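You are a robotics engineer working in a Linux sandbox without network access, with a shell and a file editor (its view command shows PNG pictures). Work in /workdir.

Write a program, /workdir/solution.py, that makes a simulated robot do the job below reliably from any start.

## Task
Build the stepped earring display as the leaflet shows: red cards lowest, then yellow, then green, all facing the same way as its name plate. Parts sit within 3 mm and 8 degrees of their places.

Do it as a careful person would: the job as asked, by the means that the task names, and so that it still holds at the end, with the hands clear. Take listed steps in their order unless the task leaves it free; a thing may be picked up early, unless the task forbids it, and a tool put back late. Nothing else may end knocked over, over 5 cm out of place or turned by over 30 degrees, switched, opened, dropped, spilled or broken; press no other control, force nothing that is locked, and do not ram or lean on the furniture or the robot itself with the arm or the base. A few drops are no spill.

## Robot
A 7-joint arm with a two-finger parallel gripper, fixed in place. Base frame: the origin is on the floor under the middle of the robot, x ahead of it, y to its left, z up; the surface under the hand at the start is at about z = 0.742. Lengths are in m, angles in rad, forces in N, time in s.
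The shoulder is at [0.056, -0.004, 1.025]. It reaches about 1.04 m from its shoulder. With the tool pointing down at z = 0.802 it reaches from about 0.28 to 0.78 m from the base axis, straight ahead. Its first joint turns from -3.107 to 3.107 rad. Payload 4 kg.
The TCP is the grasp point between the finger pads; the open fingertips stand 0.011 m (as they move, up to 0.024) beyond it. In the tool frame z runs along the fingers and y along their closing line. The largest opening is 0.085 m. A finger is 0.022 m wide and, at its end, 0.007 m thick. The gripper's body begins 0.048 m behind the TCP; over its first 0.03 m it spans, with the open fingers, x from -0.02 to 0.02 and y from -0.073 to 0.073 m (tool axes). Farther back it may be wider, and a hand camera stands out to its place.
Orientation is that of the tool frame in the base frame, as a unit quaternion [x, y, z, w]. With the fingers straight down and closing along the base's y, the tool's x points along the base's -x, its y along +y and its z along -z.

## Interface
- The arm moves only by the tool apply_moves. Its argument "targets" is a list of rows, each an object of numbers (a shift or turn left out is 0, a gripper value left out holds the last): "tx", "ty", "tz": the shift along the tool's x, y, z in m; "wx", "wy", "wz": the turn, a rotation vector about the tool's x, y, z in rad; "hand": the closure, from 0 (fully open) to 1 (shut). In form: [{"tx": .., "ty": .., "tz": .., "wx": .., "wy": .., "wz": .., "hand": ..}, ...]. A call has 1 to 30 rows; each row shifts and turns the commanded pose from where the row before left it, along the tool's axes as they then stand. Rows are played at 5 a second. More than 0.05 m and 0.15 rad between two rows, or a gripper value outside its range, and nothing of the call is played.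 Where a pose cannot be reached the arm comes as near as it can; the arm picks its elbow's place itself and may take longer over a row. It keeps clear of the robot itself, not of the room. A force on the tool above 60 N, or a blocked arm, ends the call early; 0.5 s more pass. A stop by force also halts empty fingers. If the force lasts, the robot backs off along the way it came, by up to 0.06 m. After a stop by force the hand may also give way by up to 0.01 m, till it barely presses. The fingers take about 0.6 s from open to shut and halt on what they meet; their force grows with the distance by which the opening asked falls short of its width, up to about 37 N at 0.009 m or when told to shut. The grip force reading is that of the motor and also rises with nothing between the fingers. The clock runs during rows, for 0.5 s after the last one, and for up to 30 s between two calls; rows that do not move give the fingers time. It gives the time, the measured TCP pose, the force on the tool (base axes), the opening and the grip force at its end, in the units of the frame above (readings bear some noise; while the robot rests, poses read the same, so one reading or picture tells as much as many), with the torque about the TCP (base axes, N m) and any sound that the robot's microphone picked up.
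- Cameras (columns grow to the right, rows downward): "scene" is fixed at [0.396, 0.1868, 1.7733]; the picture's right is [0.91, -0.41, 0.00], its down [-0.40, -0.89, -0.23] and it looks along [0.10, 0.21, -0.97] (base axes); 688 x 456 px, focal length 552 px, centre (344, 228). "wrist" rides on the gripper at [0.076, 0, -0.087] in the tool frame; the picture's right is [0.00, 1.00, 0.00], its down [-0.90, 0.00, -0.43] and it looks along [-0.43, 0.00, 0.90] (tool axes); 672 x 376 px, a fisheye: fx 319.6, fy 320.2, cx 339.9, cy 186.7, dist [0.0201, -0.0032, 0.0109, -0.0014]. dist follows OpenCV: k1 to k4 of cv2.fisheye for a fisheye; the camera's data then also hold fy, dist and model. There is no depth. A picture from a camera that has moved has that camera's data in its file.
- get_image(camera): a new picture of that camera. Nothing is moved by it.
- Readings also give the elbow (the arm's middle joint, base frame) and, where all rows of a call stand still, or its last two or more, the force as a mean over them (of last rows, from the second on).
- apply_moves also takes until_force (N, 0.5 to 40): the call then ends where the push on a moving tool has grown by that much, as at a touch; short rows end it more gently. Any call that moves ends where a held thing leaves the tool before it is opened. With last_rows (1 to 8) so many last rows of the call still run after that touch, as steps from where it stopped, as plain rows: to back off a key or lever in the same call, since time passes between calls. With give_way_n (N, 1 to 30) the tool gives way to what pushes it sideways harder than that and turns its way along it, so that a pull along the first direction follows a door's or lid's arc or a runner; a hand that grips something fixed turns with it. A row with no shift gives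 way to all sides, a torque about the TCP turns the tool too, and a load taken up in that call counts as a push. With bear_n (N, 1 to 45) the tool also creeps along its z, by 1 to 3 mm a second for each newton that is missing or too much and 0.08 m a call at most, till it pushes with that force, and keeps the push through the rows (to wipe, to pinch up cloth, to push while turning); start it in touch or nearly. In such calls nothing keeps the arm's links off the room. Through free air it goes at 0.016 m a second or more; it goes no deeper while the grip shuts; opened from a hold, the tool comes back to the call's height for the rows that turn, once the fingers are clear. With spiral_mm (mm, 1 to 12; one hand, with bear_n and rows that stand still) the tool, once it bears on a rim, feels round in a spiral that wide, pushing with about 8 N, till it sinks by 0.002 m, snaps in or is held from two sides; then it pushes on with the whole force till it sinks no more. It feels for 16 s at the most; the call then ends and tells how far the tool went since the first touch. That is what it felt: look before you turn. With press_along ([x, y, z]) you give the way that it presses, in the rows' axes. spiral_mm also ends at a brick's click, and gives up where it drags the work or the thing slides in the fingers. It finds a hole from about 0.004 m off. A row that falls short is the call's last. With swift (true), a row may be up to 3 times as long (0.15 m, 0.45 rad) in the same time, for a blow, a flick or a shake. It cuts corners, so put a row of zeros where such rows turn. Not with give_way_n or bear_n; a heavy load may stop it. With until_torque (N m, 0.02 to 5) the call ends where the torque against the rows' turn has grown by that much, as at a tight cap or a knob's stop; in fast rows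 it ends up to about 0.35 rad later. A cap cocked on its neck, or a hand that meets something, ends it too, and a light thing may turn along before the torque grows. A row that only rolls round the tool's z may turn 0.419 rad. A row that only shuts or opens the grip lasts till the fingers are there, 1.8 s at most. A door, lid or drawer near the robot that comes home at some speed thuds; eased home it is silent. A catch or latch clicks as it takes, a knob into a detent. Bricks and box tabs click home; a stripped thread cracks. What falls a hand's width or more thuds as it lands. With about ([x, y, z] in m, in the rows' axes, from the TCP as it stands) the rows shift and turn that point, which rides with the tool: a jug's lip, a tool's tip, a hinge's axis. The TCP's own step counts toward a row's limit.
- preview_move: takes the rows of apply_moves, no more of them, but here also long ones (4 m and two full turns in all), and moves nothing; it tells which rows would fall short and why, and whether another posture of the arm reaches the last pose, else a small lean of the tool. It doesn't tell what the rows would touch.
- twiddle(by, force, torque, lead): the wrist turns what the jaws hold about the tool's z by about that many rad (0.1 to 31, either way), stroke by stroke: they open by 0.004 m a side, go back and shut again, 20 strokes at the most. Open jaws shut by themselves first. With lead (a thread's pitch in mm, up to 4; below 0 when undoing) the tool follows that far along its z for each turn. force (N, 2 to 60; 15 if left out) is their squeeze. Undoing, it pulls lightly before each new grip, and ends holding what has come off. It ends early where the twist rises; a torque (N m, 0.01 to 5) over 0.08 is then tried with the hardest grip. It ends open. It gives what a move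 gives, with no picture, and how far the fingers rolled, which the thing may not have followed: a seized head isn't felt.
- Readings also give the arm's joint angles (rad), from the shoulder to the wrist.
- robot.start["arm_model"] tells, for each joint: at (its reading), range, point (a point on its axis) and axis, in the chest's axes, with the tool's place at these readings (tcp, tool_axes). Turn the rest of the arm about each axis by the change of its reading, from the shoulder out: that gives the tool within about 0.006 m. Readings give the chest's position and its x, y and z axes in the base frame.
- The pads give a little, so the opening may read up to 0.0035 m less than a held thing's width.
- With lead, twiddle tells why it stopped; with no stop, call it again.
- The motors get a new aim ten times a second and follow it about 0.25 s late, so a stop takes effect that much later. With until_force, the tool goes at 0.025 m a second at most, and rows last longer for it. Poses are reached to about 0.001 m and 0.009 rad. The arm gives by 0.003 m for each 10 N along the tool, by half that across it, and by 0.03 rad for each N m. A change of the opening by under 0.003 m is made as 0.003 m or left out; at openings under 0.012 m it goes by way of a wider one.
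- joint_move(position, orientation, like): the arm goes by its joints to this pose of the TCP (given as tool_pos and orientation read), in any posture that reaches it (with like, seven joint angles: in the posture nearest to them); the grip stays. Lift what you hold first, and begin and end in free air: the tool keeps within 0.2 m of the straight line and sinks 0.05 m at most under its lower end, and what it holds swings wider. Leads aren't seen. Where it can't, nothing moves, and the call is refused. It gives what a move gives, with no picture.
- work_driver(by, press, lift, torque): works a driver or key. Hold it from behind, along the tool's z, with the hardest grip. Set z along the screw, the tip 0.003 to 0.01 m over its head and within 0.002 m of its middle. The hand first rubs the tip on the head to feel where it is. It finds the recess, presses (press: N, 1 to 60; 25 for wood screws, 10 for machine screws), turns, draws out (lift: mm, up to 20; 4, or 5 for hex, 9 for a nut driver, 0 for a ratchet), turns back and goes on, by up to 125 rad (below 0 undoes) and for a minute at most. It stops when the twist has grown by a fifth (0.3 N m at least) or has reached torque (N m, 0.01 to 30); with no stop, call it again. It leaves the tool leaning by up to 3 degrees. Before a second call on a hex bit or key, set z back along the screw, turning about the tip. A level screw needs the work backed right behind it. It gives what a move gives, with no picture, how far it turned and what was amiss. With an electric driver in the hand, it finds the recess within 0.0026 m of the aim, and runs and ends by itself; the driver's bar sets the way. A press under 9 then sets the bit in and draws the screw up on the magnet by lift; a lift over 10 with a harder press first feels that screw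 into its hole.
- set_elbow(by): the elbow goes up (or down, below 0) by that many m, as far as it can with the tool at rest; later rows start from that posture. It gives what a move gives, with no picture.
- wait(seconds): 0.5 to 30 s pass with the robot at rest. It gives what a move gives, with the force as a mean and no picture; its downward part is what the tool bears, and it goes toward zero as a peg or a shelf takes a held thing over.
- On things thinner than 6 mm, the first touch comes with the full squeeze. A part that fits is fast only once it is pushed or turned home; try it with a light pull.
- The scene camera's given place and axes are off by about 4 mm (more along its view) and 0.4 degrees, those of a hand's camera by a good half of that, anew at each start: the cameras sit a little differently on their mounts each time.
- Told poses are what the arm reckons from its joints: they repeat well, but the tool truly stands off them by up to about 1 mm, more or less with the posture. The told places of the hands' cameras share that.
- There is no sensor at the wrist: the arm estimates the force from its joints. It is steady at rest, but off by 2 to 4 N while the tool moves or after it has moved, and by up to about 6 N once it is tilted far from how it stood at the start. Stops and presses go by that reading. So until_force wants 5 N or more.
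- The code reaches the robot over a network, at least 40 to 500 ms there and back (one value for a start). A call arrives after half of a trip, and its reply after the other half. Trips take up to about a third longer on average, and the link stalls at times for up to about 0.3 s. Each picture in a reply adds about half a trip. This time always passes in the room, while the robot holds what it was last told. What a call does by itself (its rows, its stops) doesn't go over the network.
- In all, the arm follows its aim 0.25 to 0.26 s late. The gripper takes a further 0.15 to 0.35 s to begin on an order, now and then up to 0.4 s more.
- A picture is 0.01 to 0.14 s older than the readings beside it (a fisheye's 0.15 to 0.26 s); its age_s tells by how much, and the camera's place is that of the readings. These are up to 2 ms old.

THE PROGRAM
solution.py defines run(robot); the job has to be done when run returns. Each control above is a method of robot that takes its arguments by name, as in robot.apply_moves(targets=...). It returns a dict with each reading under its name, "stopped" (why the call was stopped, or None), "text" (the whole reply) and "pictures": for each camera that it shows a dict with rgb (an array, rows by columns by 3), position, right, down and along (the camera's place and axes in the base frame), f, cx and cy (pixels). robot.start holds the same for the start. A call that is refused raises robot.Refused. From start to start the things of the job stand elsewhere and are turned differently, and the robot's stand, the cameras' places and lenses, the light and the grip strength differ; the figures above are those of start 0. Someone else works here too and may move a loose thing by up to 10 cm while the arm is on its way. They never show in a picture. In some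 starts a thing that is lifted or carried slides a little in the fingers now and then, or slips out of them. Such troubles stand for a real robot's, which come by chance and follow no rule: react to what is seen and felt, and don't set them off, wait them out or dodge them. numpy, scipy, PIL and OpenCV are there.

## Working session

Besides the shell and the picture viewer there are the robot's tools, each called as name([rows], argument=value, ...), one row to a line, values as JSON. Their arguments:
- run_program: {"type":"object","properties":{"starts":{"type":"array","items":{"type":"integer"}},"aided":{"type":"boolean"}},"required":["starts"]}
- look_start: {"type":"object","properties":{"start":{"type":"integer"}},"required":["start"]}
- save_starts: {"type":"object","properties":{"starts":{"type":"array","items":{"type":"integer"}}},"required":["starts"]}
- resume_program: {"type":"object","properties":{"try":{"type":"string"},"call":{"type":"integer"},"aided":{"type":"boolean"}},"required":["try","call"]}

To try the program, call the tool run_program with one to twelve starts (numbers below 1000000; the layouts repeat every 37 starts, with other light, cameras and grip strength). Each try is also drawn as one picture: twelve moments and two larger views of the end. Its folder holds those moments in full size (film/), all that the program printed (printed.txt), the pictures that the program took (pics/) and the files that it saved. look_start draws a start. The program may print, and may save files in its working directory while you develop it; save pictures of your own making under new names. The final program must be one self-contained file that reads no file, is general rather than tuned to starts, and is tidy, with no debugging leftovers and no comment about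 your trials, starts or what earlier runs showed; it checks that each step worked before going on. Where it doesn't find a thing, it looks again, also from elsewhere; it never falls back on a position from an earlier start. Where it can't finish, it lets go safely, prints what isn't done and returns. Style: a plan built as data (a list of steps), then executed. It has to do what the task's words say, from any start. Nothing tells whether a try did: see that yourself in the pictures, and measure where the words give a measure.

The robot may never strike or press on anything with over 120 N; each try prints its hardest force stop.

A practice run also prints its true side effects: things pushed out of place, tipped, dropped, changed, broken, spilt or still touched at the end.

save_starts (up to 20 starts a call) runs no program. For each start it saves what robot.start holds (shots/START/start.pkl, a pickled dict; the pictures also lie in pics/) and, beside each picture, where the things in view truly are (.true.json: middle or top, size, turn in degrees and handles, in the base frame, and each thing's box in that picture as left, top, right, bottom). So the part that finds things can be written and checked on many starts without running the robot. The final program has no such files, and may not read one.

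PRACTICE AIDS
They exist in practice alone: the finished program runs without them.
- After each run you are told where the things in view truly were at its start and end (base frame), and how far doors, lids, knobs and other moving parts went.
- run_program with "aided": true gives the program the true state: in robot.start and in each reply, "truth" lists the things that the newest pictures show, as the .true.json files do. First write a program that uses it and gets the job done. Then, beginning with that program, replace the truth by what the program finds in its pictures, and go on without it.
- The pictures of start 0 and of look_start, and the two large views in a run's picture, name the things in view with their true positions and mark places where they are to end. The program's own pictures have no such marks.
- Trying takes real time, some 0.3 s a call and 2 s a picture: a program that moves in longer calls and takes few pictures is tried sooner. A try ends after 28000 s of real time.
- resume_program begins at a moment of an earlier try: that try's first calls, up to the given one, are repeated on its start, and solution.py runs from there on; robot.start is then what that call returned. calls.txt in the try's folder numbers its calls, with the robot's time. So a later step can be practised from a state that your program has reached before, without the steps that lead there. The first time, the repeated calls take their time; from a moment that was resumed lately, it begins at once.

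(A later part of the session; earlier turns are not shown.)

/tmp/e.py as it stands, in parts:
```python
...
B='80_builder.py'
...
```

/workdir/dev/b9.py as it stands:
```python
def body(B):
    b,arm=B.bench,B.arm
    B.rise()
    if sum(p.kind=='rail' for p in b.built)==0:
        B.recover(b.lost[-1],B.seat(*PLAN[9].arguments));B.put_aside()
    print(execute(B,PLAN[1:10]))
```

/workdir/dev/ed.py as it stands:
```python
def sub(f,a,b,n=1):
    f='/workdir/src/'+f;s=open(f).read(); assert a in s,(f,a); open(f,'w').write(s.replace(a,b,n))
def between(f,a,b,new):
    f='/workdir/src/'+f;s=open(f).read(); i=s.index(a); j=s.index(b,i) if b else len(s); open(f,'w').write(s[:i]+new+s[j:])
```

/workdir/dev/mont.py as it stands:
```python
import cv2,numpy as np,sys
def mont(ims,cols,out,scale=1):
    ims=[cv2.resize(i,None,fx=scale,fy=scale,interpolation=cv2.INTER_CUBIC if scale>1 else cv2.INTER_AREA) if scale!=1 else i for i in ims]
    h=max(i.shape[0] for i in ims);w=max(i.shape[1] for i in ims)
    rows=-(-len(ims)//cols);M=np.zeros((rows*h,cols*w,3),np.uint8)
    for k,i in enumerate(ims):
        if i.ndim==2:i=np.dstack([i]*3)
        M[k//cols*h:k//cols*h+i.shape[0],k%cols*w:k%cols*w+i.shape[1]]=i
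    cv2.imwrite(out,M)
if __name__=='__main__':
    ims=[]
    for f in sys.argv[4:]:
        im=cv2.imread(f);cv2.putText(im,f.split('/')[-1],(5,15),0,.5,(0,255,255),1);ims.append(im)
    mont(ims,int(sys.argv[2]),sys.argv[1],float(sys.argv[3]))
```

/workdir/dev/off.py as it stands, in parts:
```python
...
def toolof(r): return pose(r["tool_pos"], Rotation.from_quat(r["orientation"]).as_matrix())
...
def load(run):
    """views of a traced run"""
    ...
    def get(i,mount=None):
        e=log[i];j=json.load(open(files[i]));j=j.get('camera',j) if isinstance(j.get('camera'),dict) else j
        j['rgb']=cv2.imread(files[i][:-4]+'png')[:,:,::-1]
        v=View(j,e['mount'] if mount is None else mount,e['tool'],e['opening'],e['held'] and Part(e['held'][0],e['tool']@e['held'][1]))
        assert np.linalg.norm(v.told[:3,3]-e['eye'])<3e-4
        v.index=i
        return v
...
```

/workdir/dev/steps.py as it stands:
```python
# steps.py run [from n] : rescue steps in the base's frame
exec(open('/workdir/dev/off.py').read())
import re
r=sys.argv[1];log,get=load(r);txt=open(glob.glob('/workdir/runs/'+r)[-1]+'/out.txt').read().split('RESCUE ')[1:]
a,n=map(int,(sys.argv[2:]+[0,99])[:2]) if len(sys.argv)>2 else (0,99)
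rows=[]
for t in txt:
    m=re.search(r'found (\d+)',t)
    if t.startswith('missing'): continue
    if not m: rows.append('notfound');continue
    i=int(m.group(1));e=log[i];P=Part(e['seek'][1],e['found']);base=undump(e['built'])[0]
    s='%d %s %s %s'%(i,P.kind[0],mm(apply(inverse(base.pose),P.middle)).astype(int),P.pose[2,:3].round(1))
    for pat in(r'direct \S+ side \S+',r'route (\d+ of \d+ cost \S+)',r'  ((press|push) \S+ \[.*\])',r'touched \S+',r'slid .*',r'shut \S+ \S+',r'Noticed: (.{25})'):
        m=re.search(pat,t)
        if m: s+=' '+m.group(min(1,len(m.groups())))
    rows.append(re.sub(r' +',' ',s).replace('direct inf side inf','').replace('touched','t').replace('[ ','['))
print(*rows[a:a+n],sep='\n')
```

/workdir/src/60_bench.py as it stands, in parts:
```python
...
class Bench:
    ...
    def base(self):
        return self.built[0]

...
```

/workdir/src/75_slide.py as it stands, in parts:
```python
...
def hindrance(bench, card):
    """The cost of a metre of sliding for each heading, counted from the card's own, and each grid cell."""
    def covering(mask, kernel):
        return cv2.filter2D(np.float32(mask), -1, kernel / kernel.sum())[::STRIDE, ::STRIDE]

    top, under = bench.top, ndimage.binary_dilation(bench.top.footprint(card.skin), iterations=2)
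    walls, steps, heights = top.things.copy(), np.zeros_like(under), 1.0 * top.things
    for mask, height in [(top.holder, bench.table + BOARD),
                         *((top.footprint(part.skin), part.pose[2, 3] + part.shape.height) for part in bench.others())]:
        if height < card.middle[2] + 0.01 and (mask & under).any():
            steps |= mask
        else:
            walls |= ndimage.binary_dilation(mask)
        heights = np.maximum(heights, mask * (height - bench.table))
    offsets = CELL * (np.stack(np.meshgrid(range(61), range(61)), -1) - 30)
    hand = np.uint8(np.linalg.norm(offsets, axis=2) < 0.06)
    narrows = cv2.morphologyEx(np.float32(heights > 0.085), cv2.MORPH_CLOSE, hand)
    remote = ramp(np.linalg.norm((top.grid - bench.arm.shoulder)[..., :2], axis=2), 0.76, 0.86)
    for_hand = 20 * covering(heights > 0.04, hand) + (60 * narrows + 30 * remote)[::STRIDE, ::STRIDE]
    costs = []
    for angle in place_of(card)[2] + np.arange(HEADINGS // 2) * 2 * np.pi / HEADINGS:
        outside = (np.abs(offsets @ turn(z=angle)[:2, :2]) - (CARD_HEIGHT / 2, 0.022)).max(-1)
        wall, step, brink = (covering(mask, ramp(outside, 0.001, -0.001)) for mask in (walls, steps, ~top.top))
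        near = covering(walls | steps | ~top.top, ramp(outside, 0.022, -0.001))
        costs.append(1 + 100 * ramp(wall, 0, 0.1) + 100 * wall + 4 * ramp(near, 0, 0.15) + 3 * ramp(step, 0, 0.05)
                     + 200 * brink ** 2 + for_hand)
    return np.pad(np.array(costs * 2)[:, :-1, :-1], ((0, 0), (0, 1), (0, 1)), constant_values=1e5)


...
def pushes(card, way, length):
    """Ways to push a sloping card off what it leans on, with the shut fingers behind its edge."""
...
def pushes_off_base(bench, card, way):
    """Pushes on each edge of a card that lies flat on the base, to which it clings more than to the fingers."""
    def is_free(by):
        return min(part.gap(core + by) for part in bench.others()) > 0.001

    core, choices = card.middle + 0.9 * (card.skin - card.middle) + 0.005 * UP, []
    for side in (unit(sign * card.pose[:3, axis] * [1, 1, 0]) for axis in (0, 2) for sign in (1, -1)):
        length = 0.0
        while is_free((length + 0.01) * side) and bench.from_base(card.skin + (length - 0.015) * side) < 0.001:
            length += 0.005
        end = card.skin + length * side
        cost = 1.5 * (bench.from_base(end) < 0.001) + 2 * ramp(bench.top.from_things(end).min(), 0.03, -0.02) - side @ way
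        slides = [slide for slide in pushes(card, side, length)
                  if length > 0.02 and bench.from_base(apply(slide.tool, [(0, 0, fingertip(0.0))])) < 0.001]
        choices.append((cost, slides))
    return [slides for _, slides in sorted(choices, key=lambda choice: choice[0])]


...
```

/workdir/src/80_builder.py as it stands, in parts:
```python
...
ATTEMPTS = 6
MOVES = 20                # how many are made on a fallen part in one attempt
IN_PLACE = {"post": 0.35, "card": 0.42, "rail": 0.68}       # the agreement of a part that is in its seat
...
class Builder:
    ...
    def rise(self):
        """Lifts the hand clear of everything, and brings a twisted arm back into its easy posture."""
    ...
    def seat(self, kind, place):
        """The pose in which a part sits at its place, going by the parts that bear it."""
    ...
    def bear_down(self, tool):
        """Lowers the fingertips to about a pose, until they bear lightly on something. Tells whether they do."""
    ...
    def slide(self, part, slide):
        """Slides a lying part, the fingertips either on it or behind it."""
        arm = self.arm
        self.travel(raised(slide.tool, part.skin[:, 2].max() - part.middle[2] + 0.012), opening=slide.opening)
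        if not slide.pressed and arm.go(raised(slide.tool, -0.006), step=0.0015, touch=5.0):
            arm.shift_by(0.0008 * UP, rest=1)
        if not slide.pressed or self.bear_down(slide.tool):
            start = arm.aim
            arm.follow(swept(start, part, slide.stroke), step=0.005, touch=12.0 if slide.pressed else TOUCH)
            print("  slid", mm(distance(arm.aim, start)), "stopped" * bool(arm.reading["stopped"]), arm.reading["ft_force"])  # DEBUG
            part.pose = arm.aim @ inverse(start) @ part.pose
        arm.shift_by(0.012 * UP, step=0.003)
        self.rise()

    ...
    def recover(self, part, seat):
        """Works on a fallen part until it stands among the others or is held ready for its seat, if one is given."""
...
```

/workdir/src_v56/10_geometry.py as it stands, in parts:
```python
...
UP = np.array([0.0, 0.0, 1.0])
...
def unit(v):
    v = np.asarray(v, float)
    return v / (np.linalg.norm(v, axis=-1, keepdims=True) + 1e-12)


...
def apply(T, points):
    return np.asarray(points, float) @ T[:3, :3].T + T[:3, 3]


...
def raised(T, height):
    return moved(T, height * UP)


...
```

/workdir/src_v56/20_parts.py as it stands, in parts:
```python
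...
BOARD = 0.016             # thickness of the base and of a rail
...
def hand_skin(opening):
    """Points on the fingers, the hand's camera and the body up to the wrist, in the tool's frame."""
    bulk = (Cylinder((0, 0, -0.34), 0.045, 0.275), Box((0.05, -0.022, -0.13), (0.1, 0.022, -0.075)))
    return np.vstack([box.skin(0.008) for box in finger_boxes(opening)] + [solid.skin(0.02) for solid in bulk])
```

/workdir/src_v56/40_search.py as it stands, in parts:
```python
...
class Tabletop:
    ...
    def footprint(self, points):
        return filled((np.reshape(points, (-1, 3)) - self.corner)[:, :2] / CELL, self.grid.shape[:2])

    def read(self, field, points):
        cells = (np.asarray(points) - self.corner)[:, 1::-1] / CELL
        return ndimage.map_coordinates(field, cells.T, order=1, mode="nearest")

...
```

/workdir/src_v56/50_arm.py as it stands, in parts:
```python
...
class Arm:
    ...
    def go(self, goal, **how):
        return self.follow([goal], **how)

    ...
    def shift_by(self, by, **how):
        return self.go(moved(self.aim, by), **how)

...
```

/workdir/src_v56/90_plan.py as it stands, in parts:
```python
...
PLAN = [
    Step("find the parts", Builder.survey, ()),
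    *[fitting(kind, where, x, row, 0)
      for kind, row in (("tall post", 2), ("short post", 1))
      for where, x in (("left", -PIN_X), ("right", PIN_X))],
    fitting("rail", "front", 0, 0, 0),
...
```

```bash
cd /workdir && grep "  push" runs/060*/out.txt | cut -c1-60; python - <<'EOF'
exec(open('/workdir/dev/off.py').read())
C=pickle.load(open(glob.glob('runs/060*')[0]+'/calls.pkl','rb'));log,get=load('060*');T=log[0]['table']
for k,c in enumerate(C):
    if c[2].get('until_force')==8.0 and c[3].get('stopped') and c[3]['opening']<.001:
        for d in C[k-2:k+1]:
            r=d[3];t=toolof(r);print('  z %.1f'%(1000*(apply(t,hand_skin(0.0))[:,2].min()-T-BOARD)),r['ft_force'],r['moment'],(r['stopped'] or '')[:90],t[:3,2])
        print()
EOF
```

```text
  push 1.7 [96.9 24.6  0. ] lean 0.35 0.0
  push 1.6 [-58.2 -14.8  -0. ] lean 0.35 0.0
  push 1.8 [121.4  29.7   0. ] lean 0.35 0.0
  push 1.7 [-51.8 -18.4  -0. ] lean 0.35 0.0
  push 1.4 [86.4 30.6  0. ] lean 0.00 0.0
  push 3.7 [  43.3 -122.6    0. ] lean 0.00 0.0
  push 1.4 [-150.4  -54.6   -0. ] lean 0.00 0.0
  z 17.9 [-0.5, 1.3, -1.0] [-0.16, -0.02, -0.06]  [-0.08  0.33 -0.94]
  z 0.5 [-0.3, -0.1, 1.3] [0.1, 0.14, 0.08]  [-0.08  0.33 -0.94]
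  z 0.5 [0.9, 0.1, 0.9] [0.13, 0.06, 0.12] stopped in row 4: the force on the tool changed by as much as was asked; the commanded pos [-0.09  0.33 -0.94]

  z 17.7 [0.2, 0.6, -0.7] [0.09, 0.16, 0.15]  [-0.08  0.33 -0.94]
  z -0.6 [-0.2, -0.8, -0.1] [0.43, 0.24, 0.13]  [-0.08  0.33 -0.94]
  z -0.4 [-2.6, -1.1, 3.8] [-0.02, 0.19, 0.23] stopped in row 7: the force on the tool changed by as much as was asked; the commanded pos [-0.09  0.33 -0.94]

  z 0.8 [1.4, 0.0, -0.8] [0.22, 0.28, 0.21] stopped in row 14: the force on the tool changed by as much as was asked; the commanded po [-0.08  0.33 -0.94]
  z 1.9 [1.2, -0.4, -1.5] [0.29, 0.24, 0.23]  [-0.08  0.33 -0.94]
  z 3.2 [1.9, -0.2, 0.7] [0.15, 0.13, 0.14] stopped in row 14: the force on the tool changed by as much as was asked; the commanded po [-0.08  0.34 -0.94]

  z 16.9 [0.6, -0.4, -0.1] [0.14, 0.13, 0.15]  [-0.12  0.32 -0.94]
  z -0.3 [0.4, -1.9, 0.4] [0.38, 0.28, 0.19]  [-0.12  0.33 -0.94]
  z -0.4 [-1.1, -1.0, 2.5] [0.21, 0.09, 0.16] stopped in row 4: the force on the tool changed by as much as was asked; the commanded pos [-0.12  0.32 -0.94]

  z 17.5 [1.4, 0.0, 0.3] [0.07, 0.11, 0.07]  [ 0. -0. -1.]
  z 0.7 [0.6, -0.1, 2.7] [-0.02, 0.24, 0.14]  [ 0.  0. -1.]
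  z 0.8 [1.7, -0.8, 1.7] [0.16, 0.21, 0.11] stopped in row 4: the force on the tool changed by as much as was asked; the commanded pos [-0. -0. -1.]

  z 17.4 [0.4, -0.3, -0.6] [0.09, 0.18, 0.09]  [ 0.  0. -1.]
  z 0.8 [-1.2, 0.7, 2.9] [-0.25, 0.23, 0.16]  [ 0.  0. -1.]
  z 0.8 [1.7, -1.8, 1.0] [0.12, 0.18, 0.17] stopped in row 6: the force on the tool changed by as much as was asked; the commanded pos [ 0.01  0.   -1.  ]

  z 16.9 [0.8, -0.9, -0.6] [0.16, 0.2, 0.06]  [-0. -0. -1.]
  z 0.8 [-0.2, -1.1, 3.3] [0.09, 0.21, 0.1]  [-0. -0. -1.]
  z 0.8 [0.6, -0.4, 0.8] [0.12, 0.16, 0.06] stopped in row 5: the force on the tool changed by as much as was asked; the commanded pos [ 0.  0. -1.]
```

```bash
cd /workdir && python - <<'EOF'
exec(open('dev/ed.py').read())
sub('80_builder.py','''        if not slide.pressed and arm.go(raised(slide.tool, -0.006), step=0.0015, touch=5.0):
            arm.shift_by(0.0008 * UP, rest=1)
''','''        if not slide.pressed:
            arm.go(raised(slide.tool, -0.011), step=0.0015, touch=5.0)
            arm.shift_by(0.0003 * UP + 0.002 * unit(slide.stroke), rest=1)
''')
sub('80_builder.py','MOVES = 20 ','MOVES = 30 ')
sub('75_slide.py','slides = [slide for slide in pushes(card, side, length)','slides = [slide._replace(cost=2 * slide.cost) for slide in pushes(card, side, length)')
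sub('75_slide.py','''    walls, steps, heights = top.things.copy(), np.zeros_like(under), 1.0 * top.things
''','''    walls, steps, heights = top.things | top.footprint(bench.base.skin), np.zeros_like(under), 1.0 * top.things
''')
EOF
python dev/at3.py 060_start256:69; python dev/mk.py dev/b9.py 060_start256:69
```

```text
060_start256:69 1153
```

```bash
cd /workdir && cat > dev/b9.py <<'EOF'
def body(B):
    b,arm=B.bench,B.arm
    B.rise()
    B.recover(b.lost[-1],B.seat(*PLAN[9].arguments))
EOF
python dev/mk.py dev/b9.py 060_start256:69
```

```text
(no output)
```

resume_program(try="060_start256", call=1153)

```text
start 256: the program ran to its end; ended at 3574 s after 167 calls; force stops 0; side effects: dis green2 is still touched; picture: runs/061_start256/film.png
truly, at the start (base frame, m): display base middle [0.694, 0.268, 0.75], turned -58.0 degrees; short post middle [0.605, 0.008, 0.757], turned 178.0 degrees; short post middle [0.81, 0.021, 0.757], turned 82.0 degrees; tall post middle [0.634, 0.046, 0.772], turned 116.0 degrees; tall post middle [0.898, 0.166, 0.772], turned -138.0 degrees; card rail middle [0.465, 0.169, 0.743], turned -62.0 degrees; card rail middle [0.531, 0.2, 0.743], turned -57.0 degrees; card rail middle [0.563, 0.257, 0.743], turned -61.0 degrees; red earring card middle [0.464, 0.495, 0.77], turned -59.0 degrees; red earring card middle [0.401, 0.367, 0.77], turned -59.0 degrees; red earring card middle [0.555, 0.461, 0.77], turned -59.0 degrees; yellow earring card middle [0.362, 0.432, 0.77], turned -59.0 degrees; yellow earring card middle [0.504, 0.43, 0.77], turned -59.0 degrees; yellow earring card middle [0.567, 0.557, 0.77], turned -59.0 degrees; green earring card middle [0.413, 0.463, 0.77], turned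 -59.0 degrees; green earring card middle [0.516, 0.526, 0.77], turned -59.0 degrees
truly, at the end (base frame, m): display base middle [0.662, 0.246, 0.75], turned -58.0 degrees; short post middle [0.607, 0.336, 0.773], turned -149.0 degrees; short post middle [0.718, 0.157, 0.773], turned 68.0 degrees; tall post middle [0.654, 0.364, 0.788], turned 53.0 degrees; tall post middle [0.765, 0.185, 0.788], turned 101.0 degrees; card rail middle [0.782, -0.022, 0.743], turned -148.0 degrees; card rail middle [0.78, 0.066, 0.743], turned -149.0 degrees; card rail middle [0.539, 0.367, 0.743], turned -148.0 degrees; red earring card middle [0.464, 0.495, 0.77], turned -59.0 degrees; red earring card middle [0.401, 0.367, 0.77], turned -59.0 degrees; red earring card middle [0.555, 0.461, 0.77], turned -59.0 degrees; yellow earring card middle [0.362, 0.432, 0.77], turned -59.0 degrees; yellow earring card middle [0.501, 0.429, 0.77], turned -59.0 degrees; yellow earring card middle [0.567, 0.557, 0.77], turned -59.0 degrees; green earring card middle [0.413, 0.463, 0.77], turned -59.0 degrees; green earring card middle [0.516, 0.526, 0.77], turned -59.0 degrees
cpu 74 pics 46
```

```bash
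cd /workdir && python dev/steps.py '061*' | cut -c1-130
```

```text
4 g [-58 36 18] [-0. -1. -0.]  19 of 102 cost 16.16 push 1.5 [80.8 20.3 0. ] slid 83.1 [0.8, 0.5, 0.9]
9 g [-58 34 18] [-0. -1. -0.]  19 of 102 cost 16.13 push 2.1 [-58.1 -15.1 -0. ] slid 44.8 stopped [0.7, 0.0, -2.2]
14 g [-68 0 18] [-0. -1. 0.]  14 of 68 cost 20.85 push 3.7 [16.3 -249.5 0. ] slid 249.6 [-0.6, 0.2, -1.8]
19 g [1 -52 18] [-0. -1. -0.]  14 of 52 cost 9.31 push 1.2 [-37.9 -87.1 -0. ] slid 94.6 [0.7, 0.7, -0.9]
24 g [36 -111 11] [-0.2 -1. 0.1]  42 of 42 cost 0.39 press 0.6 [14.4 -119.1 -1260.1] t 0.9 slid 119.4 [1.0, -0.3, -0.9]
29 g [37 -112 11] [-0.2 -1. 0.1]  43 of 43 cost 0.42 push 0.0 [31.1 -39.1 0. ] slid 50.6 [1.1, 1.2, -0.9]
34 g [85 -112 0] [-0. -1. -0.] direct 124.1 side inf 33 of 33 cost 0.26 press 0.3 [0. -156. -1832.6] t 0.6 slid 155.9 [2.0, 0.8, 3
39 g [218 -189 1] [0. -1. 0.] direct 41.0 side inf press 0.6 [-41.7 -25.2 -183.5] t -0.0 slid 48.3 [1.3, 0.7, 3.9]
44 g [218 -237 1] [-0. -1. 0.] direct 0.5 side inf shut 2.4 2.4
```

```bash
cd /workdir && python - <<'EOF'
exec(open('dev/ed.py').read())
between('80_builder.py','        if not slide.pressed:\n','            start = arm.aim\n','''        bears = self.bear_down(slide.tool if slide.pressed else raised(slide.tool, -0.003))
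        if not slide.pressed:
            arm.shift_by(0.0015 * bears * UP + 0.002 * unit(slide.stroke), rest=1)
        if bears or not slide.pressed:
''')
EOF
sed -i 's/6 attempts[a-z ]*/every attempt has failed/' dev/sum2.sh; cat dev/sum2.sh; ./build.sh; python -c "import ast;ast.parse(open('solution.py').read())"
```

```text
#!/bin/bash
# one line per run: the troubles in short
for d in /workdir/runs/$1*; do echo -n "== $(basename $d) R$(grep -c '^RESCUE' $d/out.txt) inj$(grep -c '^INJ' $d/out.txt): "; awk '/^(tall|short|rail|red|green|yellow) /{cur=$1; new=1} /^Noticed/{ if(new){printf "\n%s@%d", cur, NR; new=0}; printf "\n%s", substr($0,10)} /^Not done|^The display|Error/{printf "\n%s", substr($0,1,100)}' $d/out.txt | sed -E 's/the (part|[a-z ]+) has slipped out.*/DROP/; s/the fingers cannot get at.*/noslide/; s/.*cannot be picked up.*/nopick/; s/a fallen.*not found.*/notfound/; s/the fingers have missed.*/missed/; s/the fingers have met.*/met/; s/every attempt has failed.*/FAIL/; s/.*not where it was.*/moved/; s/.*does not go into.*/noseat/; s/.*not seen in its seat.*/unseen/; /is missing/d; /^$/d' | cut -c1-70 | uniq -c | awk '{n=$1;$1="";printf "%s%s;", $0, (n>1?"x"n:"")}'; echo; done
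```

run_program(starts=[260,263,266,269,272,275,278,281,284,287,290,293])

```text
start 260: the program ran to its end; ended at 942 s after 498 calls; force stops 0; side effects: none; picture: runs/062_start260/film.png
truly, at the start (base frame, m): display base middle [0.507, 0.419, 0.745], turned -52.0 degrees; short post middle [0.529, 0.182, 0.752], turned 140.0 degrees; short post middle [0.464, 0.053, 0.752], turned -155.0 degrees; tall post middle [0.609, 0.069, 0.767], turned -12.0 degrees; tall post middle [0.674, 0.101, 0.767], turned 92.0 degrees; card rail middle [0.176, 0.416, 0.738], turned -56.0 degrees; card rail middle [0.373, 0.216, 0.738], turned -45.0 degrees; card rail middle [0.41, 0.29, 0.738], turned -56.0 degrees; red earring card middle [0.288, 0.568, 0.765], turned -55.0 degrees; red earring card middle [0.233, 0.437, 0.765], turned -55.0 degrees; red earring card middle [0.381, 0.54, 0.765], turned -55.0 degrees; yellow earring card middle [0.19, 0.5, 0.765], turned -55.0 degrees; yellow earring card middle [0.332, 0.506, 0.765], turned -55.0 degrees; yellow earring card middle [0.387, 0.637, 0.765], turned -55.0 degrees; green earring card middle [0.239, 0.534, 0.765], turned -55.0 degrees; green earring card middle [0.337, 0.603, 0.765], turned -55.0 degrees
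truly, at the end (base frame, m): display base middle [0.507, 0.419, 0.745], turned -52.0 degrees; short post middle [0.442, 0.501, 0.768], turned -47.0 degrees; short post middle [0.571, 0.337, 0.768], turned 109.0 degrees; tall post middle [0.485, 0.536, 0.783], turned -63.0 degrees; tall post middle [0.615, 0.371, 0.783], turned 40.0 degrees; card rail middle [0.549, 0.453, 0.814], turned -52.0 degrees; card rail middle [0.507, 0.42, 0.784], turned -52.0 degrees; card rail middle [0.463, 0.385, 0.754], turned -52.0 degrees; red earring card middle [0.463, 0.385, 0.781], turned -52.0 degrees; red earring card middle [0.425, 0.434, 0.781], turned -52.0 degrees; red earring card middle [0.501, 0.337, 0.781], turned -52.0 degrees; yellow earring card middle [0.469, 0.469, 0.811], turned -52.0 degrees; yellow earring card middle [0.508, 0.42, 0.811], turned -52.0 degrees; yellow earring card middle [0.545, 0.371, 0.811], turned -52.0 degrees; green earring card middle [0.512, 0.502, 0.841], turned -52.0 degrees; green earring card middle [0.587, 0.404, 0.841], turned -52.0 degrees
cpu 81 pics 167

start 263: the program ran to its end; ended at 742 s after 397 calls; force stops 0; side effects: none; picture: runs/062_start263/film.png
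truly, at the start (base frame, m): display base middle [0.394, 0.479, 0.755], turned -40.0 degrees; short post middle [0.527, 0.163, 0.762], turned -93.0 degrees; short post middle [0.56, 0.322, 0.762], turned -71.0 degrees; tall post middle [0.48, 0.263, 0.777], turned -15.0 degrees; tall post middle [0.457, 0.569, 0.777], turned -51.0 degrees; card rail middle [0.234, 0.293, 0.748], turned -34.0 degrees; card rail middle [0.26, 0.354, 0.748], turned -43.0 degrees; card rail middle [0.297, 0.393, 0.748], turned -39.0 degrees; red earring card middle [0.13, 0.587, 0.775], turned -40.0 degrees; red earring card middle [0.112, 0.446, 0.775], turned -40.0 degrees; red earring card middle [0.226, 0.585, 0.775], turned -40.0 degrees; yellow earring card middle [0.053, 0.495, 0.775], turned -40.0 degrees; yellow earring card middle [0.188, 0.539, 0.775], turned -40.0 degrees; yellow earring card middle [0.206, 0.68, 0.775], turned -40.0 degrees; green earring card middle [0.091, 0.541, 0.775], turned -40.0 degrees; green earring card middle [0.168, 0.634, 0.775], turned -40.0 degrees
truly, at the end (base frame, m): display base middle [0.394, 0.479, 0.755], turned -40.0 degrees; short post middle [0.314, 0.546, 0.778], turned -13.0 degrees; short post middle [0.475, 0.413, 0.778], turned -155.0 degrees; tall post middle [0.348, 0.588, 0.793], turned -55.0 degrees; tall post middle [0.51, 0.455, 0.793], turned -90.0 degrees; card rail middle [0.429, 0.521, 0.824], turned 141.0 degrees; card rail middle [0.394, 0.479, 0.794], turned -40.0 degrees; card rail middle [0.36, 0.437, 0.764], turned 141.0 degrees; red earring card middle [0.408, 0.398, 0.791], turned -39.0 degrees; red earring card middle [0.312, 0.476, 0.791], turned -39.0 degrees; red earring card middle [0.36,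 0.437, 0.791], turned -40.0 degrees; yellow earring card middle [0.346, 0.518, 0.821], turned -40.0 degrees; yellow earring card middle [0.442, 0.439, 0.821], turned -40.0 degrees; yellow earring card middle [0.394, 0.479, 0.821], turned -39.0 degrees; green earring card middle [0.381, 0.56, 0.851], turned -39.0 degrees; green earring card middle [0.43, 0.522, 0.851], turned -39.0 degrees
cpu 53 pics 138

start 266: the program ran to its end; ended at 1315 s after 547 calls; force stops 0; side effects: none; picture: runs/062_start266/film.png
truly, at the start (base frame, m): display base middle [0.519, 0.367, 0.754], turned -56.0 degrees; short post middle [0.659, 0.256, 0.761], turned 125.0 degrees; short post middle [0.737, 0.13, 0.761], turned 142.0 degrees; tall post middle [0.617, 0.009, 0.776], turned -16.0 degrees; tall post middle [0.502, 0.029, 0.776], turned 0.0 degrees; card rail middle [0.318, 0.252, 0.747], turned -47.0 degrees; card rail middle [0.396, 0.261, 0.747], turned -56.0 degrees; card rail middle [0.479, 0.221, 0.747], turned -55.0 degrees; red earring card middle [0.321, 0.532, 0.774], turned -56.0 degrees; red earring card middle [0.263, 0.402, 0.774], turned -56.0 degrees; red earring card middle [0.413, 0.501, 0.774], turned -56.0 degrees; yellow earring card middle [0.221, 0.465, 0.774], turned -56.0 degrees; yellow earring card middle [0.363, 0.468, 0.774], turned -56.0 degrees; yellow earring card middle [0.421, 0.598, 0.774], turned -56.0 degrees; green earring card middle [0.271, 0.498, 0.774], turned -56.0 degrees; green earring card middle [0.371, 0.565, 0.774], turned -56.0 degrees
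truly, at the end (base frame, m): display base middle [0.519, 0.367, 0.754], turned -56.0 degrees; short post middle [0.461, 0.454, 0.777], turned 143.0 degrees; short post middle [0.576, 0.279, 0.777], turned 41.0 degrees; tall post middle [0.622, 0.31, 0.792], turned -72.0 degrees; tall post middle [0.507, 0.485, 0.792], turned -57.0 degrees; card rail middle [0.564, 0.397, 0.823], turned 124.0 degrees; card rail middle [0.518, 0.367, 0.793], turned -56.0 degrees; card rail middle [0.473, 0.337, 0.763], turned -56.0 degrees; red earring card middle [0.508, 0.285, 0.79], turned -56.0 degrees; red earring card middle [0.439, 0.389, 0.79], turned -56.0 degrees; red earring card middle [0.473, 0.337, 0.79], turned -56.0 degrees; yellow earring card middle [0.484, 0.418, 0.82], turned -57.0 degrees; yellow earring card middle [0.552, 0.316, 0.82], turned -56.0 degrees; yellow earring card middle [0.519, 0.368, 0.82], turned -56.0 degrees; green earring card middle [0.598, 0.345, 0.85], turned -56.0 degrees; green earring card middle [0.564, 0.397, 0.85], turned -56.0 degrees
cpu 131 pics 182

start 269: the program ran to its end; ended at 966 s after 514 calls; force stops 0; side effects: none; picture: runs/062_start269/film.png
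truly, at the start (base frame, m): display base middle [0.697, 0.311, 0.754], turned -61.0 degrees; short post middle [0.828, 0.114, 0.761], turned 130.0 degrees; short post middle [0.905, 0.015, 0.761], turned -65.0 degrees; tall post middle [0.737, 0.067, 0.776], turned 174.0 degrees; tall post middle [0.686, -0.016, 0.776], turned -7.0 degrees; card rail middle [0.465, 0.191, 0.747], turned 120.0 degrees; card rail middle [0.539, 0.164, 0.747], turned -58.0 degrees; card rail middle [0.561, 0.248, 0.747], turned -60.0 degrees; red earring card middle [0.467, 0.504, 0.774], turned -59.0 degrees; red earring card middle [0.403, 0.377, 0.774], turned -59.0 degrees; red earring card middle [0.558, 0.469, 0.774], turned -59.0 degrees; yellow earring card middle [0.364, 0.442, 0.774], turned -59.0 degrees; yellow earring card middle [0.506, 0.438, 0.774], turned -59.0 degrees; yellow earring card middle [0.57, 0.565, 0.774], turned -59.0 degrees; green earring card middle [0.416, 0.473, 0.774], turned -59.0 degrees; green earring card middle [0.518, 0.535, 0.774], turned -59.0 degrees
truly, at the end (base frame, m): display base middle [0.665, 0.289, 0.754], turned -61.0 degrees; short post middle [0.614, 0.381, 0.777], turned 99.0 degrees; short post middle [0.716, 0.198, 0.777], turned -65.0 degrees; tall post middle [0.663, 0.408, 0.792], turned -172.0 degrees; tall post middle [0.764, 0.224, 0.792], turned -8.0 degrees; card rail middle [0.713, 0.316, 0.823], turned -61.0 degrees; card rail middle [0.664, 0.289, 0.793], turned 119.0 degrees; card rail middle [0.616, 0.262, 0.763], turned -61.0 degrees; red earring card middle [0.617, 0.262, 0.79], turned -61.0 degrees; red earring card middle [0.586, 0.316, 0.79], turned -61.0 degrees; red earring card middle [0.647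, 0.208, 0.79], turned -61.0 degrees; yellow earring card middle [0.665, 0.289, 0.82], turned -61.0 degrees; yellow earring card middle [0.634, 0.344, 0.82], turned -61.0 degrees; yellow earring card middle [0.695, 0.235, 0.82], turned -61.0 degrees; green earring card middle [0.714, 0.316, 0.85], turned -61.0 degrees; green earring card middle [0.744, 0.262, 0.85], turned -61.0 degrees
cpu 75 pics 167

start 272: the program ran to its end; ended at 776 s after 410 calls; force stops 0; side effects: none; picture: runs/062_start272/film.png
truly, at the start (base frame, m): display base middle [0.62, 0.063, 0.748], turned -77.0 degrees; short post middle [0.6, -0.144, 0.755], turned 104.0 degrees; short post middle [0.615, -0.207, 0.755], turned 72.0 degrees; tall post middle [0.465, -0.283, 0.77], turned -47.0 degrees; tall post middle [0.768, -0.086, 0.77], turned -124.0 degrees; card rail middle [0.362, 0.081, 0.741], turned -72.0 degrees; card rail middle [0.424, 0.093, 0.741], turned -73.0 degrees; card rail middle [0.486, 0.047, 0.741], turned -75.0 degrees; red earring card middle [0.46, 0.352, 0.768], turned -75.0 degrees; red earring card middle [0.363, 0.248, 0.768], turned -75.0 degrees; red earring card middle [0.537, 0.294, 0.768], turned -75.0 degrees; yellow earring card middle [0.344, 0.321, 0.768], turned -75.0 degrees; yellow earring card middle [0.479, 0.279, 0.768], turned -75.0 degrees; yellow earring card middle [0.576, 0.383, 0.768], turned -75.0 degrees; green earring card middle [0.402, 0.337, 0.768], turned -75.0 degrees; green earring card middle [0.518, 0.368, 0.768], turned -75.0 degrees
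truly, at the end (base frame, m): display base middle [0.621, 0.063, 0.748], turned -77.0 degrees; short post middle [0.597, 0.166, 0.771], turned 88.0 degrees; short post middle [0.645, -0.039, 0.771], turned 70.0 degrees; tall post middle [0.65, 0.178, 0.786], turned -123.0 degrees; tall post middle [0.698, -0.026, 0.786], turned 145.0 degrees; card rail middle [0.674, 0.075, 0.817], turned -77.0 degrees; card rail middle [0.62, 0.064, 0.787], turned -77.0 degrees; card rail middle [0.567, 0.051, 0.757], turned 103.0 degrees; red earring card middle [0.553, 0.111, 0.784], turned -77.0 degrees; red earring card middle [0.581, -0.011, 0.784], turned -77.0 degrees; red earring card middle [0.568, 0.05, 0.784], turned -77.0 degrees; yellow earring card middle [0.62, 0.064, 0.814], turned -77.0 degrees; yellow earring card middle [0.635, 0.003, 0.814], turned -77.0 degrees; yellow earring card middle [0.606, 0.124, 0.814], turned -77.0 degrees; green earring card middle [0.66, 0.136, 0.844], turned -77.0 degrees; green earring card middle [0.688, 0.015, 0.844], turned -77.0 degrees
cpu 59 pics 142

start 275: the program ran to its end; ended at 2208 s after 889 calls; force stops 0; side effects: none; picture: runs/062_start275/film.png
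truly, at the start (base frame, m): display base middle [0.661, 0.351, 0.758], turned -54.0 degrees; short post middle [0.727, -0.057, 0.765], turned 151.0 degrees; short post middle [0.681, 0.083, 0.765], turned -120.0 degrees; tall post middle [0.746, 0.17, 0.78], turned 1.0 degrees; tall post middle [0.876, 0.285, 0.78], turned 137.0 degrees; card rail middle [0.467, 0.198, 0.751], turned -52.0 degrees; card rail middle [0.506, 0.23, 0.751], turned -51.0 degrees; card rail middle [0.564, 0.289, 0.751], turned -54.0 degrees; red earring card middle [0.433, 0.525, 0.778], turned -53.0 degrees; red earring card middle [0.383, 0.392, 0.778], turned -53.0 degrees; red earring card middle [0.527, 0.5, 0.778], turned -53.0 degrees; yellow earring card middle [0.337, 0.453, 0.778], turned -53.0 degrees; yellow earring card middle [0.479, 0.464, 0.778], turned -53.0 degrees; yellow earring card middle [0.529, 0.597, 0.778], turned -53.0 degrees; green earring card middle [0.385, 0.489, 0.778], turned -53.0 degrees; green earring card middle [0.481, 0.561, 0.778], turned -53.0 degrees
truly, at the end (base frame, m): display base middle [0.67, 0.21, 0.758], turned -60.0 degrees; short post middle [0.618, 0.301, 0.781], turned 135.0 degrees; short post middle [0.722, 0.119, 0.781], turned 126.0 degrees; tall post middle [0.665, 0.329, 0.796], turned 126.0 degrees; tall post middle [0.77, 0.147, 0.796], turned 78.0 degrees; card rail middle [0.718, 0.238, 0.827], turned 120.0 degrees; card rail middle [0.669, 0.21, 0.797], turned 120.0 degrees; card rail middle [0.622, 0.182, 0.767], turned 120.0 degrees; red earring card middle [0.59, 0.236, 0.794], turned -60.0 degrees; red earring card middle [0.652, 0.128, 0.794], turned -60.0 degrees; red earring card middle [0.622, 0.182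, 0.794], turned -60.0 degrees; yellow earring card middle [0.638, 0.264, 0.824], turned -60.0 degrees; yellow earring card middle [0.67, 0.21, 0.824], turned -60.0 degrees; yellow earring card middle [0.7, 0.155, 0.824], turned -60.0 degrees; green earring card middle [0.718, 0.239, 0.854], turned -60.0 degrees; green earring card middle [0.75, 0.184, 0.854], turned -60.0 degrees
cpu 230 pics 290

start 278: the program ran to its end; ended at 1204 s after 617 calls; force stops 0; side effects: none; picture: runs/062_start278/film.png
truly, at the start (base frame, m): display base middle [0.622, 0.411, 0.757], turned -52.0 degrees; short post middle [0.756, 0.292, 0.764], turned 6.0 degrees; short post middle [0.708, 0.032, 0.764], turned 96.0 degrees; tall post middle [0.635, 0.18, 0.779], turned 116.0 degrees; tall post middle [0.601, 0.044, 0.779], turned -167.0 degrees; card rail middle [0.429, 0.252, 0.75], turned -56.0 degrees; card rail middle [0.482, 0.295, 0.75], turned -60.0 degrees; card rail middle [0.529, 0.332, 0.75], turned -53.0 degrees; red earring card middle [0.394, 0.573, 0.777], turned -53.0 degrees; red earring card middle [0.345, 0.439, 0.777], turned -53.0 degrees; red earring card middle [0.488, 0.549, 0.777], turned -53.0 degrees; yellow earring card middle [0.299, 0.5, 0.777], turned -53.0 degrees; yellow earring card middle [0.44, 0.512, 0.777], turned -53.0 degrees; yellow earring card middle [0.489, 0.646, 0.777], turned -53.0 degrees; green earring card middle [0.346, 0.536, 0.777], turned -53.0 degrees; green earring card middle [0.442, 0.609, 0.777], turned -53.0 degrees
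truly, at the end (base frame, m): display base middle [0.593, 0.386, 0.757], turned -52.0 degrees; short post middle [0.657, 0.303, 0.78], turned 0.0 degrees; short post middle [0.529, 0.469, 0.78], turned 117.0 degrees; tall post middle [0.572, 0.502, 0.795], turned 79.0 degrees; tall post middle [0.701, 0.336, 0.795], turned 127.0 degrees; card rail middle [0.636, 0.42, 0.826], turned 128.0 degrees; card rail middle [0.593, 0.386, 0.796], turned 128.0 degrees; card rail middle [0.549, 0.351, 0.766], turned -52.0 degrees; red earring card middle [0.511, 0.401, 0.793], turned -52.0 degrees; red earring card middle [0.549, 0.351, 0.793], turned -52.0 degrees; red earring card middle [0.587, 0.302, 0.793], turned -52.0 degrees; yellow earring card middle [0.593, 0.386, 0.823], turned -53.0 degrees; yellow earring card middle [0.555, 0.435, 0.823], turned -52.0 degrees; yellow earring card middle [0.63, 0.337, 0.823], turned -52.0 degrees; green earring card middle [0.637, 0.42, 0.853], turned -52.0 degrees; green earring card middle [0.674, 0.371, 0.853], turned -52.0 degrees
cpu 97 pics 204

start 281: the program ran to its end; ended at 879 s after 466 calls; force stops 0; side effects: none; picture: runs/062_start281/film.png
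truly, at the start (base frame, m): display base middle [0.473, 0.539, 0.746], turned 138.0 degrees; short post middle [0.662, 0.415, 0.753], turned 108.0 degrees; short post middle [0.667, 0.479, 0.753], turned -119.0 degrees; tall post middle [0.586, 0.383, 0.768], turned -154.0 degrees; tall post middle [0.565, 0.299, 0.768], turned -40.0 degrees; card rail middle [0.243, 0.404, 0.739], turned -40.0 degrees; card rail middle [0.296, 0.438, 0.739], turned -42.0 degrees; card rail middle [0.349, 0.468, 0.739], turned -44.0 degrees; red earring card middle [0.175, 0.672, 0.766], turned -42.0 degrees; red earring card middle [0.151, 0.532, 0.766], turned -42.0 degrees; red earring card middle [0.271, 0.666, 0.766], turned -42.0 degrees; yellow earring card middle [0.094, 0.582, 0.766], turned -42.0 degrees; yellow earring card middle [0.231, 0.621, 0.766], turned -42.0 degrees; yellow earring card middle [0.255, 0.761, 0.766], turned -42.0 degrees; green earring card middle [0.134, 0.627, 0.766], turned -42.0 degrees; green earring card middle [0.215, 0.716, 0.766], turned -42.0 degrees
truly, at the end (base frame, m): display base middle [0.449, 0.509, 0.746], turned 138.0 degrees; short post middle [0.528, 0.439, 0.769], turned 172.0 degrees; short post middle [0.372, 0.58, 0.769], turned -132.0 degrees; tall post middle [0.335, 0.539, 0.784], turned -17.0 degrees; tall post middle [0.491, 0.398, 0.784], turned 98.0 degrees; card rail middle [0.413, 0.469, 0.815], turned -42.0 degrees; card rail middle [0.45, 0.51, 0.785], turned -42.0 degrees; card rail middle [0.486, 0.549, 0.755], turned -42.0 degrees; red earring card middle [0.441, 0.591, 0.782], turned 137.0 degrees; red earring card middle [0.533, 0.508, 0.782], turned 138.0 degrees; red earring card middle [0.487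, 0.55, 0.782], turned 138.0 degrees; yellow earring card middle [0.45, 0.511, 0.813], turned 138.0 degrees; yellow earring card middle [0.496, 0.468, 0.812], turned 138.0 degrees; yellow earring card middle [0.404, 0.552, 0.812], turned 137.0 degrees; green earring card middle [0.46, 0.427, 0.842], turned 138.0 degrees; green earring card middle [0.367, 0.511, 0.842], turned 138.0 degrees
cpu 64 pics 154

start 284: the program ran to its end; ended at 774 s after 400 calls; force stops 0; side effects: none; picture: runs/062_start284/film.png
truly, at the start (base frame, m): display base middle [0.497, 0.353, 0.752], turned -60.0 degrees; short post middle [0.52, 0.173, 0.759], turned 127.0 degrees; short post middle [0.548, 0.052, 0.759], turned -105.0 degrees; tall post middle [0.578, -0.007, 0.774], turned 127.0 degrees; tall post middle [0.573, 0.207, 0.774], turned -174.0 degrees; card rail middle [0.369, 0.133, 0.745], turned 139.0 degrees; card rail middle [0.59, 0.153, 0.745], turned 38.0 degrees; card rail middle [0.398, 0.256, 0.745], turned -52.0 degrees; red earring card middle [0.264, 0.53, 0.772], turned -56.0 degrees; red earring card middle [0.207, 0.4, 0.772], turned -56.0 degrees; red earring card middle [0.356, 0.501, 0.772], turned -56.0 degrees; yellow earring card middle [0.164, 0.463, 0.772], turned -56.0 degrees; yellow earring card middle [0.306, 0.467, 0.772], turned -56.0 degrees; yellow earring card middle [0.363, 0.597, 0.772], turned -56.0 degrees; green earring card middle [0.214, 0.497, 0.772], turned -56.0 degrees; green earring card middle [0.313, 0.564, 0.772], turned -56.0 degrees
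truly, at the end (base frame, m): display base middle [0.497, 0.353, 0.752], turned -61.0 degrees; short post middle [0.446, 0.445, 0.775], turned 66.0 degrees; short post middle [0.549, 0.262, 0.775], turned 165.0 degrees; tall post middle [0.597, 0.289, 0.79], turned -23.0 degrees; tall post middle [0.494, 0.471, 0.79], turned 156.0 degrees; card rail middle [0.497, 0.353, 0.791], turned 120.0 degrees; card rail middle [0.546, 0.38, 0.821], turned -61.0 degrees; card rail middle [0.449, 0.326, 0.761], turned 120.0 degrees; red earring card middle [0.48, 0.272, 0.788], turned -60.0 degrees; red earring card middle [0.418, 0.38, 0.788], turned -60.0 degrees; red earring card middle [0.449, 0.326, 0.788], turned -61.0 degrees; yellow earring card middle [0.528, 0.3, 0.818], turned -60.0 degrees; yellow earring card middle [0.467, 0.407, 0.818], turned -61.0 degrees; yellow earring card middle [0.497, 0.354, 0.818], turned -60.0 degrees; green earring card middle [0.574, 0.326, 0.848], turned -61.0 degrees; green earring card middle [0.546, 0.381, 0.848], turned -61.0 degrees
cpu 59 pics 143

start 287: the program ran to its end; ended at 1463 s after 598 calls; force stops 0; side effects: none; picture: runs/062_start287/film.png
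truly, at the start (base frame, m): display base middle [0.584, 0.393, 0.752], turned 132.0 degrees; short post middle [0.404, 0.162, 0.759], turned -177.0 degrees; short post middle [0.76, 0.159, 0.759], turned -136.0 degrees; tall post middle [0.702, 0.225, 0.774], turned 151.0 degrees; tall post middle [0.659, -0.002, 0.774], turned 114.0 degrees; card rail middle [0.379, 0.28, 0.745], turned -50.0 degrees; card rail middle [0.453, 0.274, 0.745], turned -54.0 degrees; card rail middle [0.482, 0.316, 0.745], turned -52.0 degrees; red earring card middle [0.34, 0.564, 0.772], turned -53.0 degrees; red earring card middle [0.291, 0.431, 0.772], turned -53.0 degrees; red earring card middle [0.434, 0.541, 0.772], turned -53.0 degrees; yellow earring card middle [0.245, 0.491, 0.772], turned -53.0 degrees; yellow earring card middle [0.387, 0.504, 0.772], turned -53.0 degrees; yellow earring card middle [0.435, 0.637, 0.772], turned -53.0 degrees; green earring card middle [0.293, 0.528, 0.772], turned -53.0 degrees; green earring card middle [0.388, 0.601, 0.772], turned -53.0 degrees
truly, at the end (base frame, m): display base middle [0.57, 0.374, 0.752], turned 131.0 degrees; short post middle [0.501, 0.454, 0.775], turned -103.0 degrees; short post middle [0.638, 0.295, 0.775], turned -3.0 degrees; tall post middle [0.596, 0.259, 0.79], turned -78.0 degrees; tall post middle [0.46, 0.419, 0.79], turned -115.0 degrees; card rail middle [0.528, 0.338, 0.821], turned 131.0 degrees; card rail middle [0.57, 0.375, 0.791], turned -49.0 degrees; card rail middle [0.611, 0.41, 0.761], turned -49.0 degrees; red earring card middle [0.651, 0.362, 0.788], turned 131.0 degrees; red earring card middle [0.571, 0.457, 0.788], turned 130.0 degrees; red earring card middle [0.612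, 0.41, 0.788], turned 130.0 degrees; yellow earring card middle [0.61, 0.328, 0.818], turned 130.0 degrees; yellow earring card middle [0.57, 0.375, 0.818], turned 131.0 degrees; yellow earring card middle [0.529, 0.422, 0.818], turned 131.0 degrees; green earring card middle [0.528, 0.338, 0.848], turned 131.0 degrees; green earring card middle [0.487, 0.386, 0.848], turned 131.0 degrees
cpu 118 pics 194

start 290: the program ran to its end; ended at 863 s after 443 calls; force stops 0; side effects: none; picture: runs/062_start290/film.png
truly, at the start (base frame, m): display base middle [0.394, 0.589, 0.753], turned 138.0 degrees; short post middle [0.537, 0.427, 0.76], turned -160.0 degrees; short post middle [0.5, 0.393, 0.76], turned 152.0 degrees; tall post middle [0.638, 0.366, 0.775], turned 1.0 degrees; tall post middle [0.445, 0.298, 0.775], turned 122.0 degrees; card rail middle [0.234, 0.379, 0.746], turned -34.0 degrees; card rail middle [0.253, 0.456, 0.746], turned -44.0 degrees; card rail middle [0.347, 0.467, 0.746], turned 141.0 degrees; red earring card middle [0.08, 0.695, 0.773], turned -37.0 degrees; red earring card middle [0.069, 0.553, 0.773], turned -37.0 degrees; red earring card middle [0.177, 0.698, 0.773], turned -37.0 degrees; yellow earring card middle [0.009, 0.599, 0.773], turned -37.0 degrees; yellow earring card middle [0.141, 0.65, 0.773], turned -37.0 degrees; yellow earring card middle [0.152, 0.791, 0.773], turned -37.0 degrees; green earring card middle [0.044, 0.647, 0.773], turned -37.0 degrees; green earring card middle [0.116, 0.743, 0.773], turned -37.0 degrees
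truly, at the end (base frame, m): display base middle [0.374, 0.557, 0.753], turned 137.0 degrees; short post middle [0.298, 0.629, 0.776], turned 22.0 degrees; short post middle [0.451, 0.486, 0.776], turned -116.0 degrees; tall post middle [0.26, 0.589, 0.791], turned 18.0 degrees; tall post middle [0.413, 0.446, 0.791], turned -100.0 degrees; card rail middle [0.337, 0.518, 0.822], turned 137.0 degrees; card rail middle [0.374, 0.558, 0.792], turned -43.0 degrees; card rail middle [0.411, 0.597, 0.762], turned 137.0 degrees; red earring card middle [0.411, 0.597, 0.789], turned 137.0 degrees; red earring card middle [0.457, 0.554, 0.789], turned 137.0 degrees; red earring card middle [0.366, 0.639, 0.789], turned 137.0 degrees; yellow earring card middle [0.374, 0.557, 0.819], turned 136.0 degrees; yellow earring card middle [0.419, 0.515, 0.819], turned 137.0 degrees; yellow earring card middle [0.328, 0.601, 0.819], turned 136.0 degrees; green earring card middle [0.337, 0.518, 0.849], turned 137.0 degrees; green earring card middle [0.291, 0.561, 0.849], turned 137.0 degrees
cpu 58 pics 147

start 293: the program ran to its end; ended at 1295 s after 604 calls; force stops 0; side effects: none; picture: runs/062_start293/film.png
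truly, at the start (base frame, m): display base middle [0.694, 0.268, 0.748], turned -58.0 degrees; short post middle [0.605, 0.008, 0.755], turned 178.0 degrees; short post middle [0.81, 0.021, 0.755], turned 82.0 degrees; tall post middle [0.634, 0.046, 0.77], turned 116.0 degrees; tall post middle [0.898, 0.166, 0.77], turned -138.0 degrees; card rail middle [0.465, 0.169, 0.741], turned -62.0 degrees; card rail middle [0.531, 0.2, 0.741], turned -57.0 degrees; card rail middle [0.563, 0.257, 0.741], turned -61.0 degrees; red earring card middle [0.464, 0.495, 0.768], turned -59.0 degrees; red earring card middle [0.401, 0.367, 0.768], turned -59.0 degrees; red earring card middle [0.555, 0.461, 0.768], turned -59.0 degrees; yellow earring card middle [0.362, 0.432, 0.768], turned -59.0 degrees; yellow earring card middle [0.504, 0.43, 0.768], turned -59.0 degrees; yellow earring card middle [0.567, 0.557, 0.768], turned -59.0 degrees; green earring card middle [0.413, 0.463, 0.768], turned -59.0 degrees; green earring card middle [0.516, 0.526, 0.768], turned -59.0 degrees
truly, at the end (base frame, m): display base middle [0.662, 0.245, 0.748], turned -58.0 degrees; short post middle [0.607, 0.333, 0.771], turned -120.0 degrees; short post middle [0.718, 0.156, 0.771], turned 68.0 degrees; tall post middle [0.653, 0.363, 0.786], turned 103.0 degrees; tall post middle [0.765, 0.185, 0.786], turned 180.0 degrees; card rail middle [0.709, 0.273, 0.817], turned 122.0 degrees; card rail middle [0.662, 0.245, 0.787], turned 122.0 degrees; card rail middle [0.615, 0.215, 0.757], turned 122.0 degrees; red earring card middle [0.582, 0.267, 0.784], turned -58.0 degrees; red earring card middle [0.648, 0.162, 0.784], turned -58.0 degrees; red earring card middle [0.615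, 0.215, 0.784], turned -58.0 degrees; yellow earring card middle [0.629, 0.297, 0.814], turned -58.0 degrees; yellow earring card middle [0.662, 0.245, 0.814], turned -58.0 degrees; yellow earring card middle [0.694, 0.193, 0.814], turned -58.0 degrees; green earring card middle [0.677, 0.327, 0.844], turned -58.0 degrees; green earring card middle [0.742, 0.221, 0.844], turned -58.0 degrees
cpu 139 pics 198
```

```bash
cd /workdir && dev/sum2.sh 062
```

```text
== 062_start260 R0 inj0:  rail@56; moved; The display is built.;
== 062_start263 R0 inj0:  The display is built.;
== 062_start266 R6 inj0:  yellow@120; DROP; The display is built.;
== 062_start269 R0 inj0:  The display is built.;
== 062_start272 R0 inj0:  The display is built.;
== 062_start275 R15 inj0:  tall@12; the part has met something on its way down.; the display is not found.; short@60; DROP; missed; DROP; green@179; DROP; red@313; DROP; The display is built.;
== 062_start278 R0 inj0:  rail@62; DROP; rail@89; DROP; green@135; DROP; The display is built.;
== 062_start281 R0 inj0:  The display is built.;
== 062_start284 R0 inj0:  rail@68; moved; The display is built.;
== 062_start287 R4 inj0:  green@129; DROP; yellow@188; the arm fell short of its goal.; a move was refused (it found no way there; nothing moved).; The display is built.;
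== 062_start290 R0 inj0:  The display is built.;
== 062_start293 R7 inj0:  red@159; DROP; The display is built.;
```

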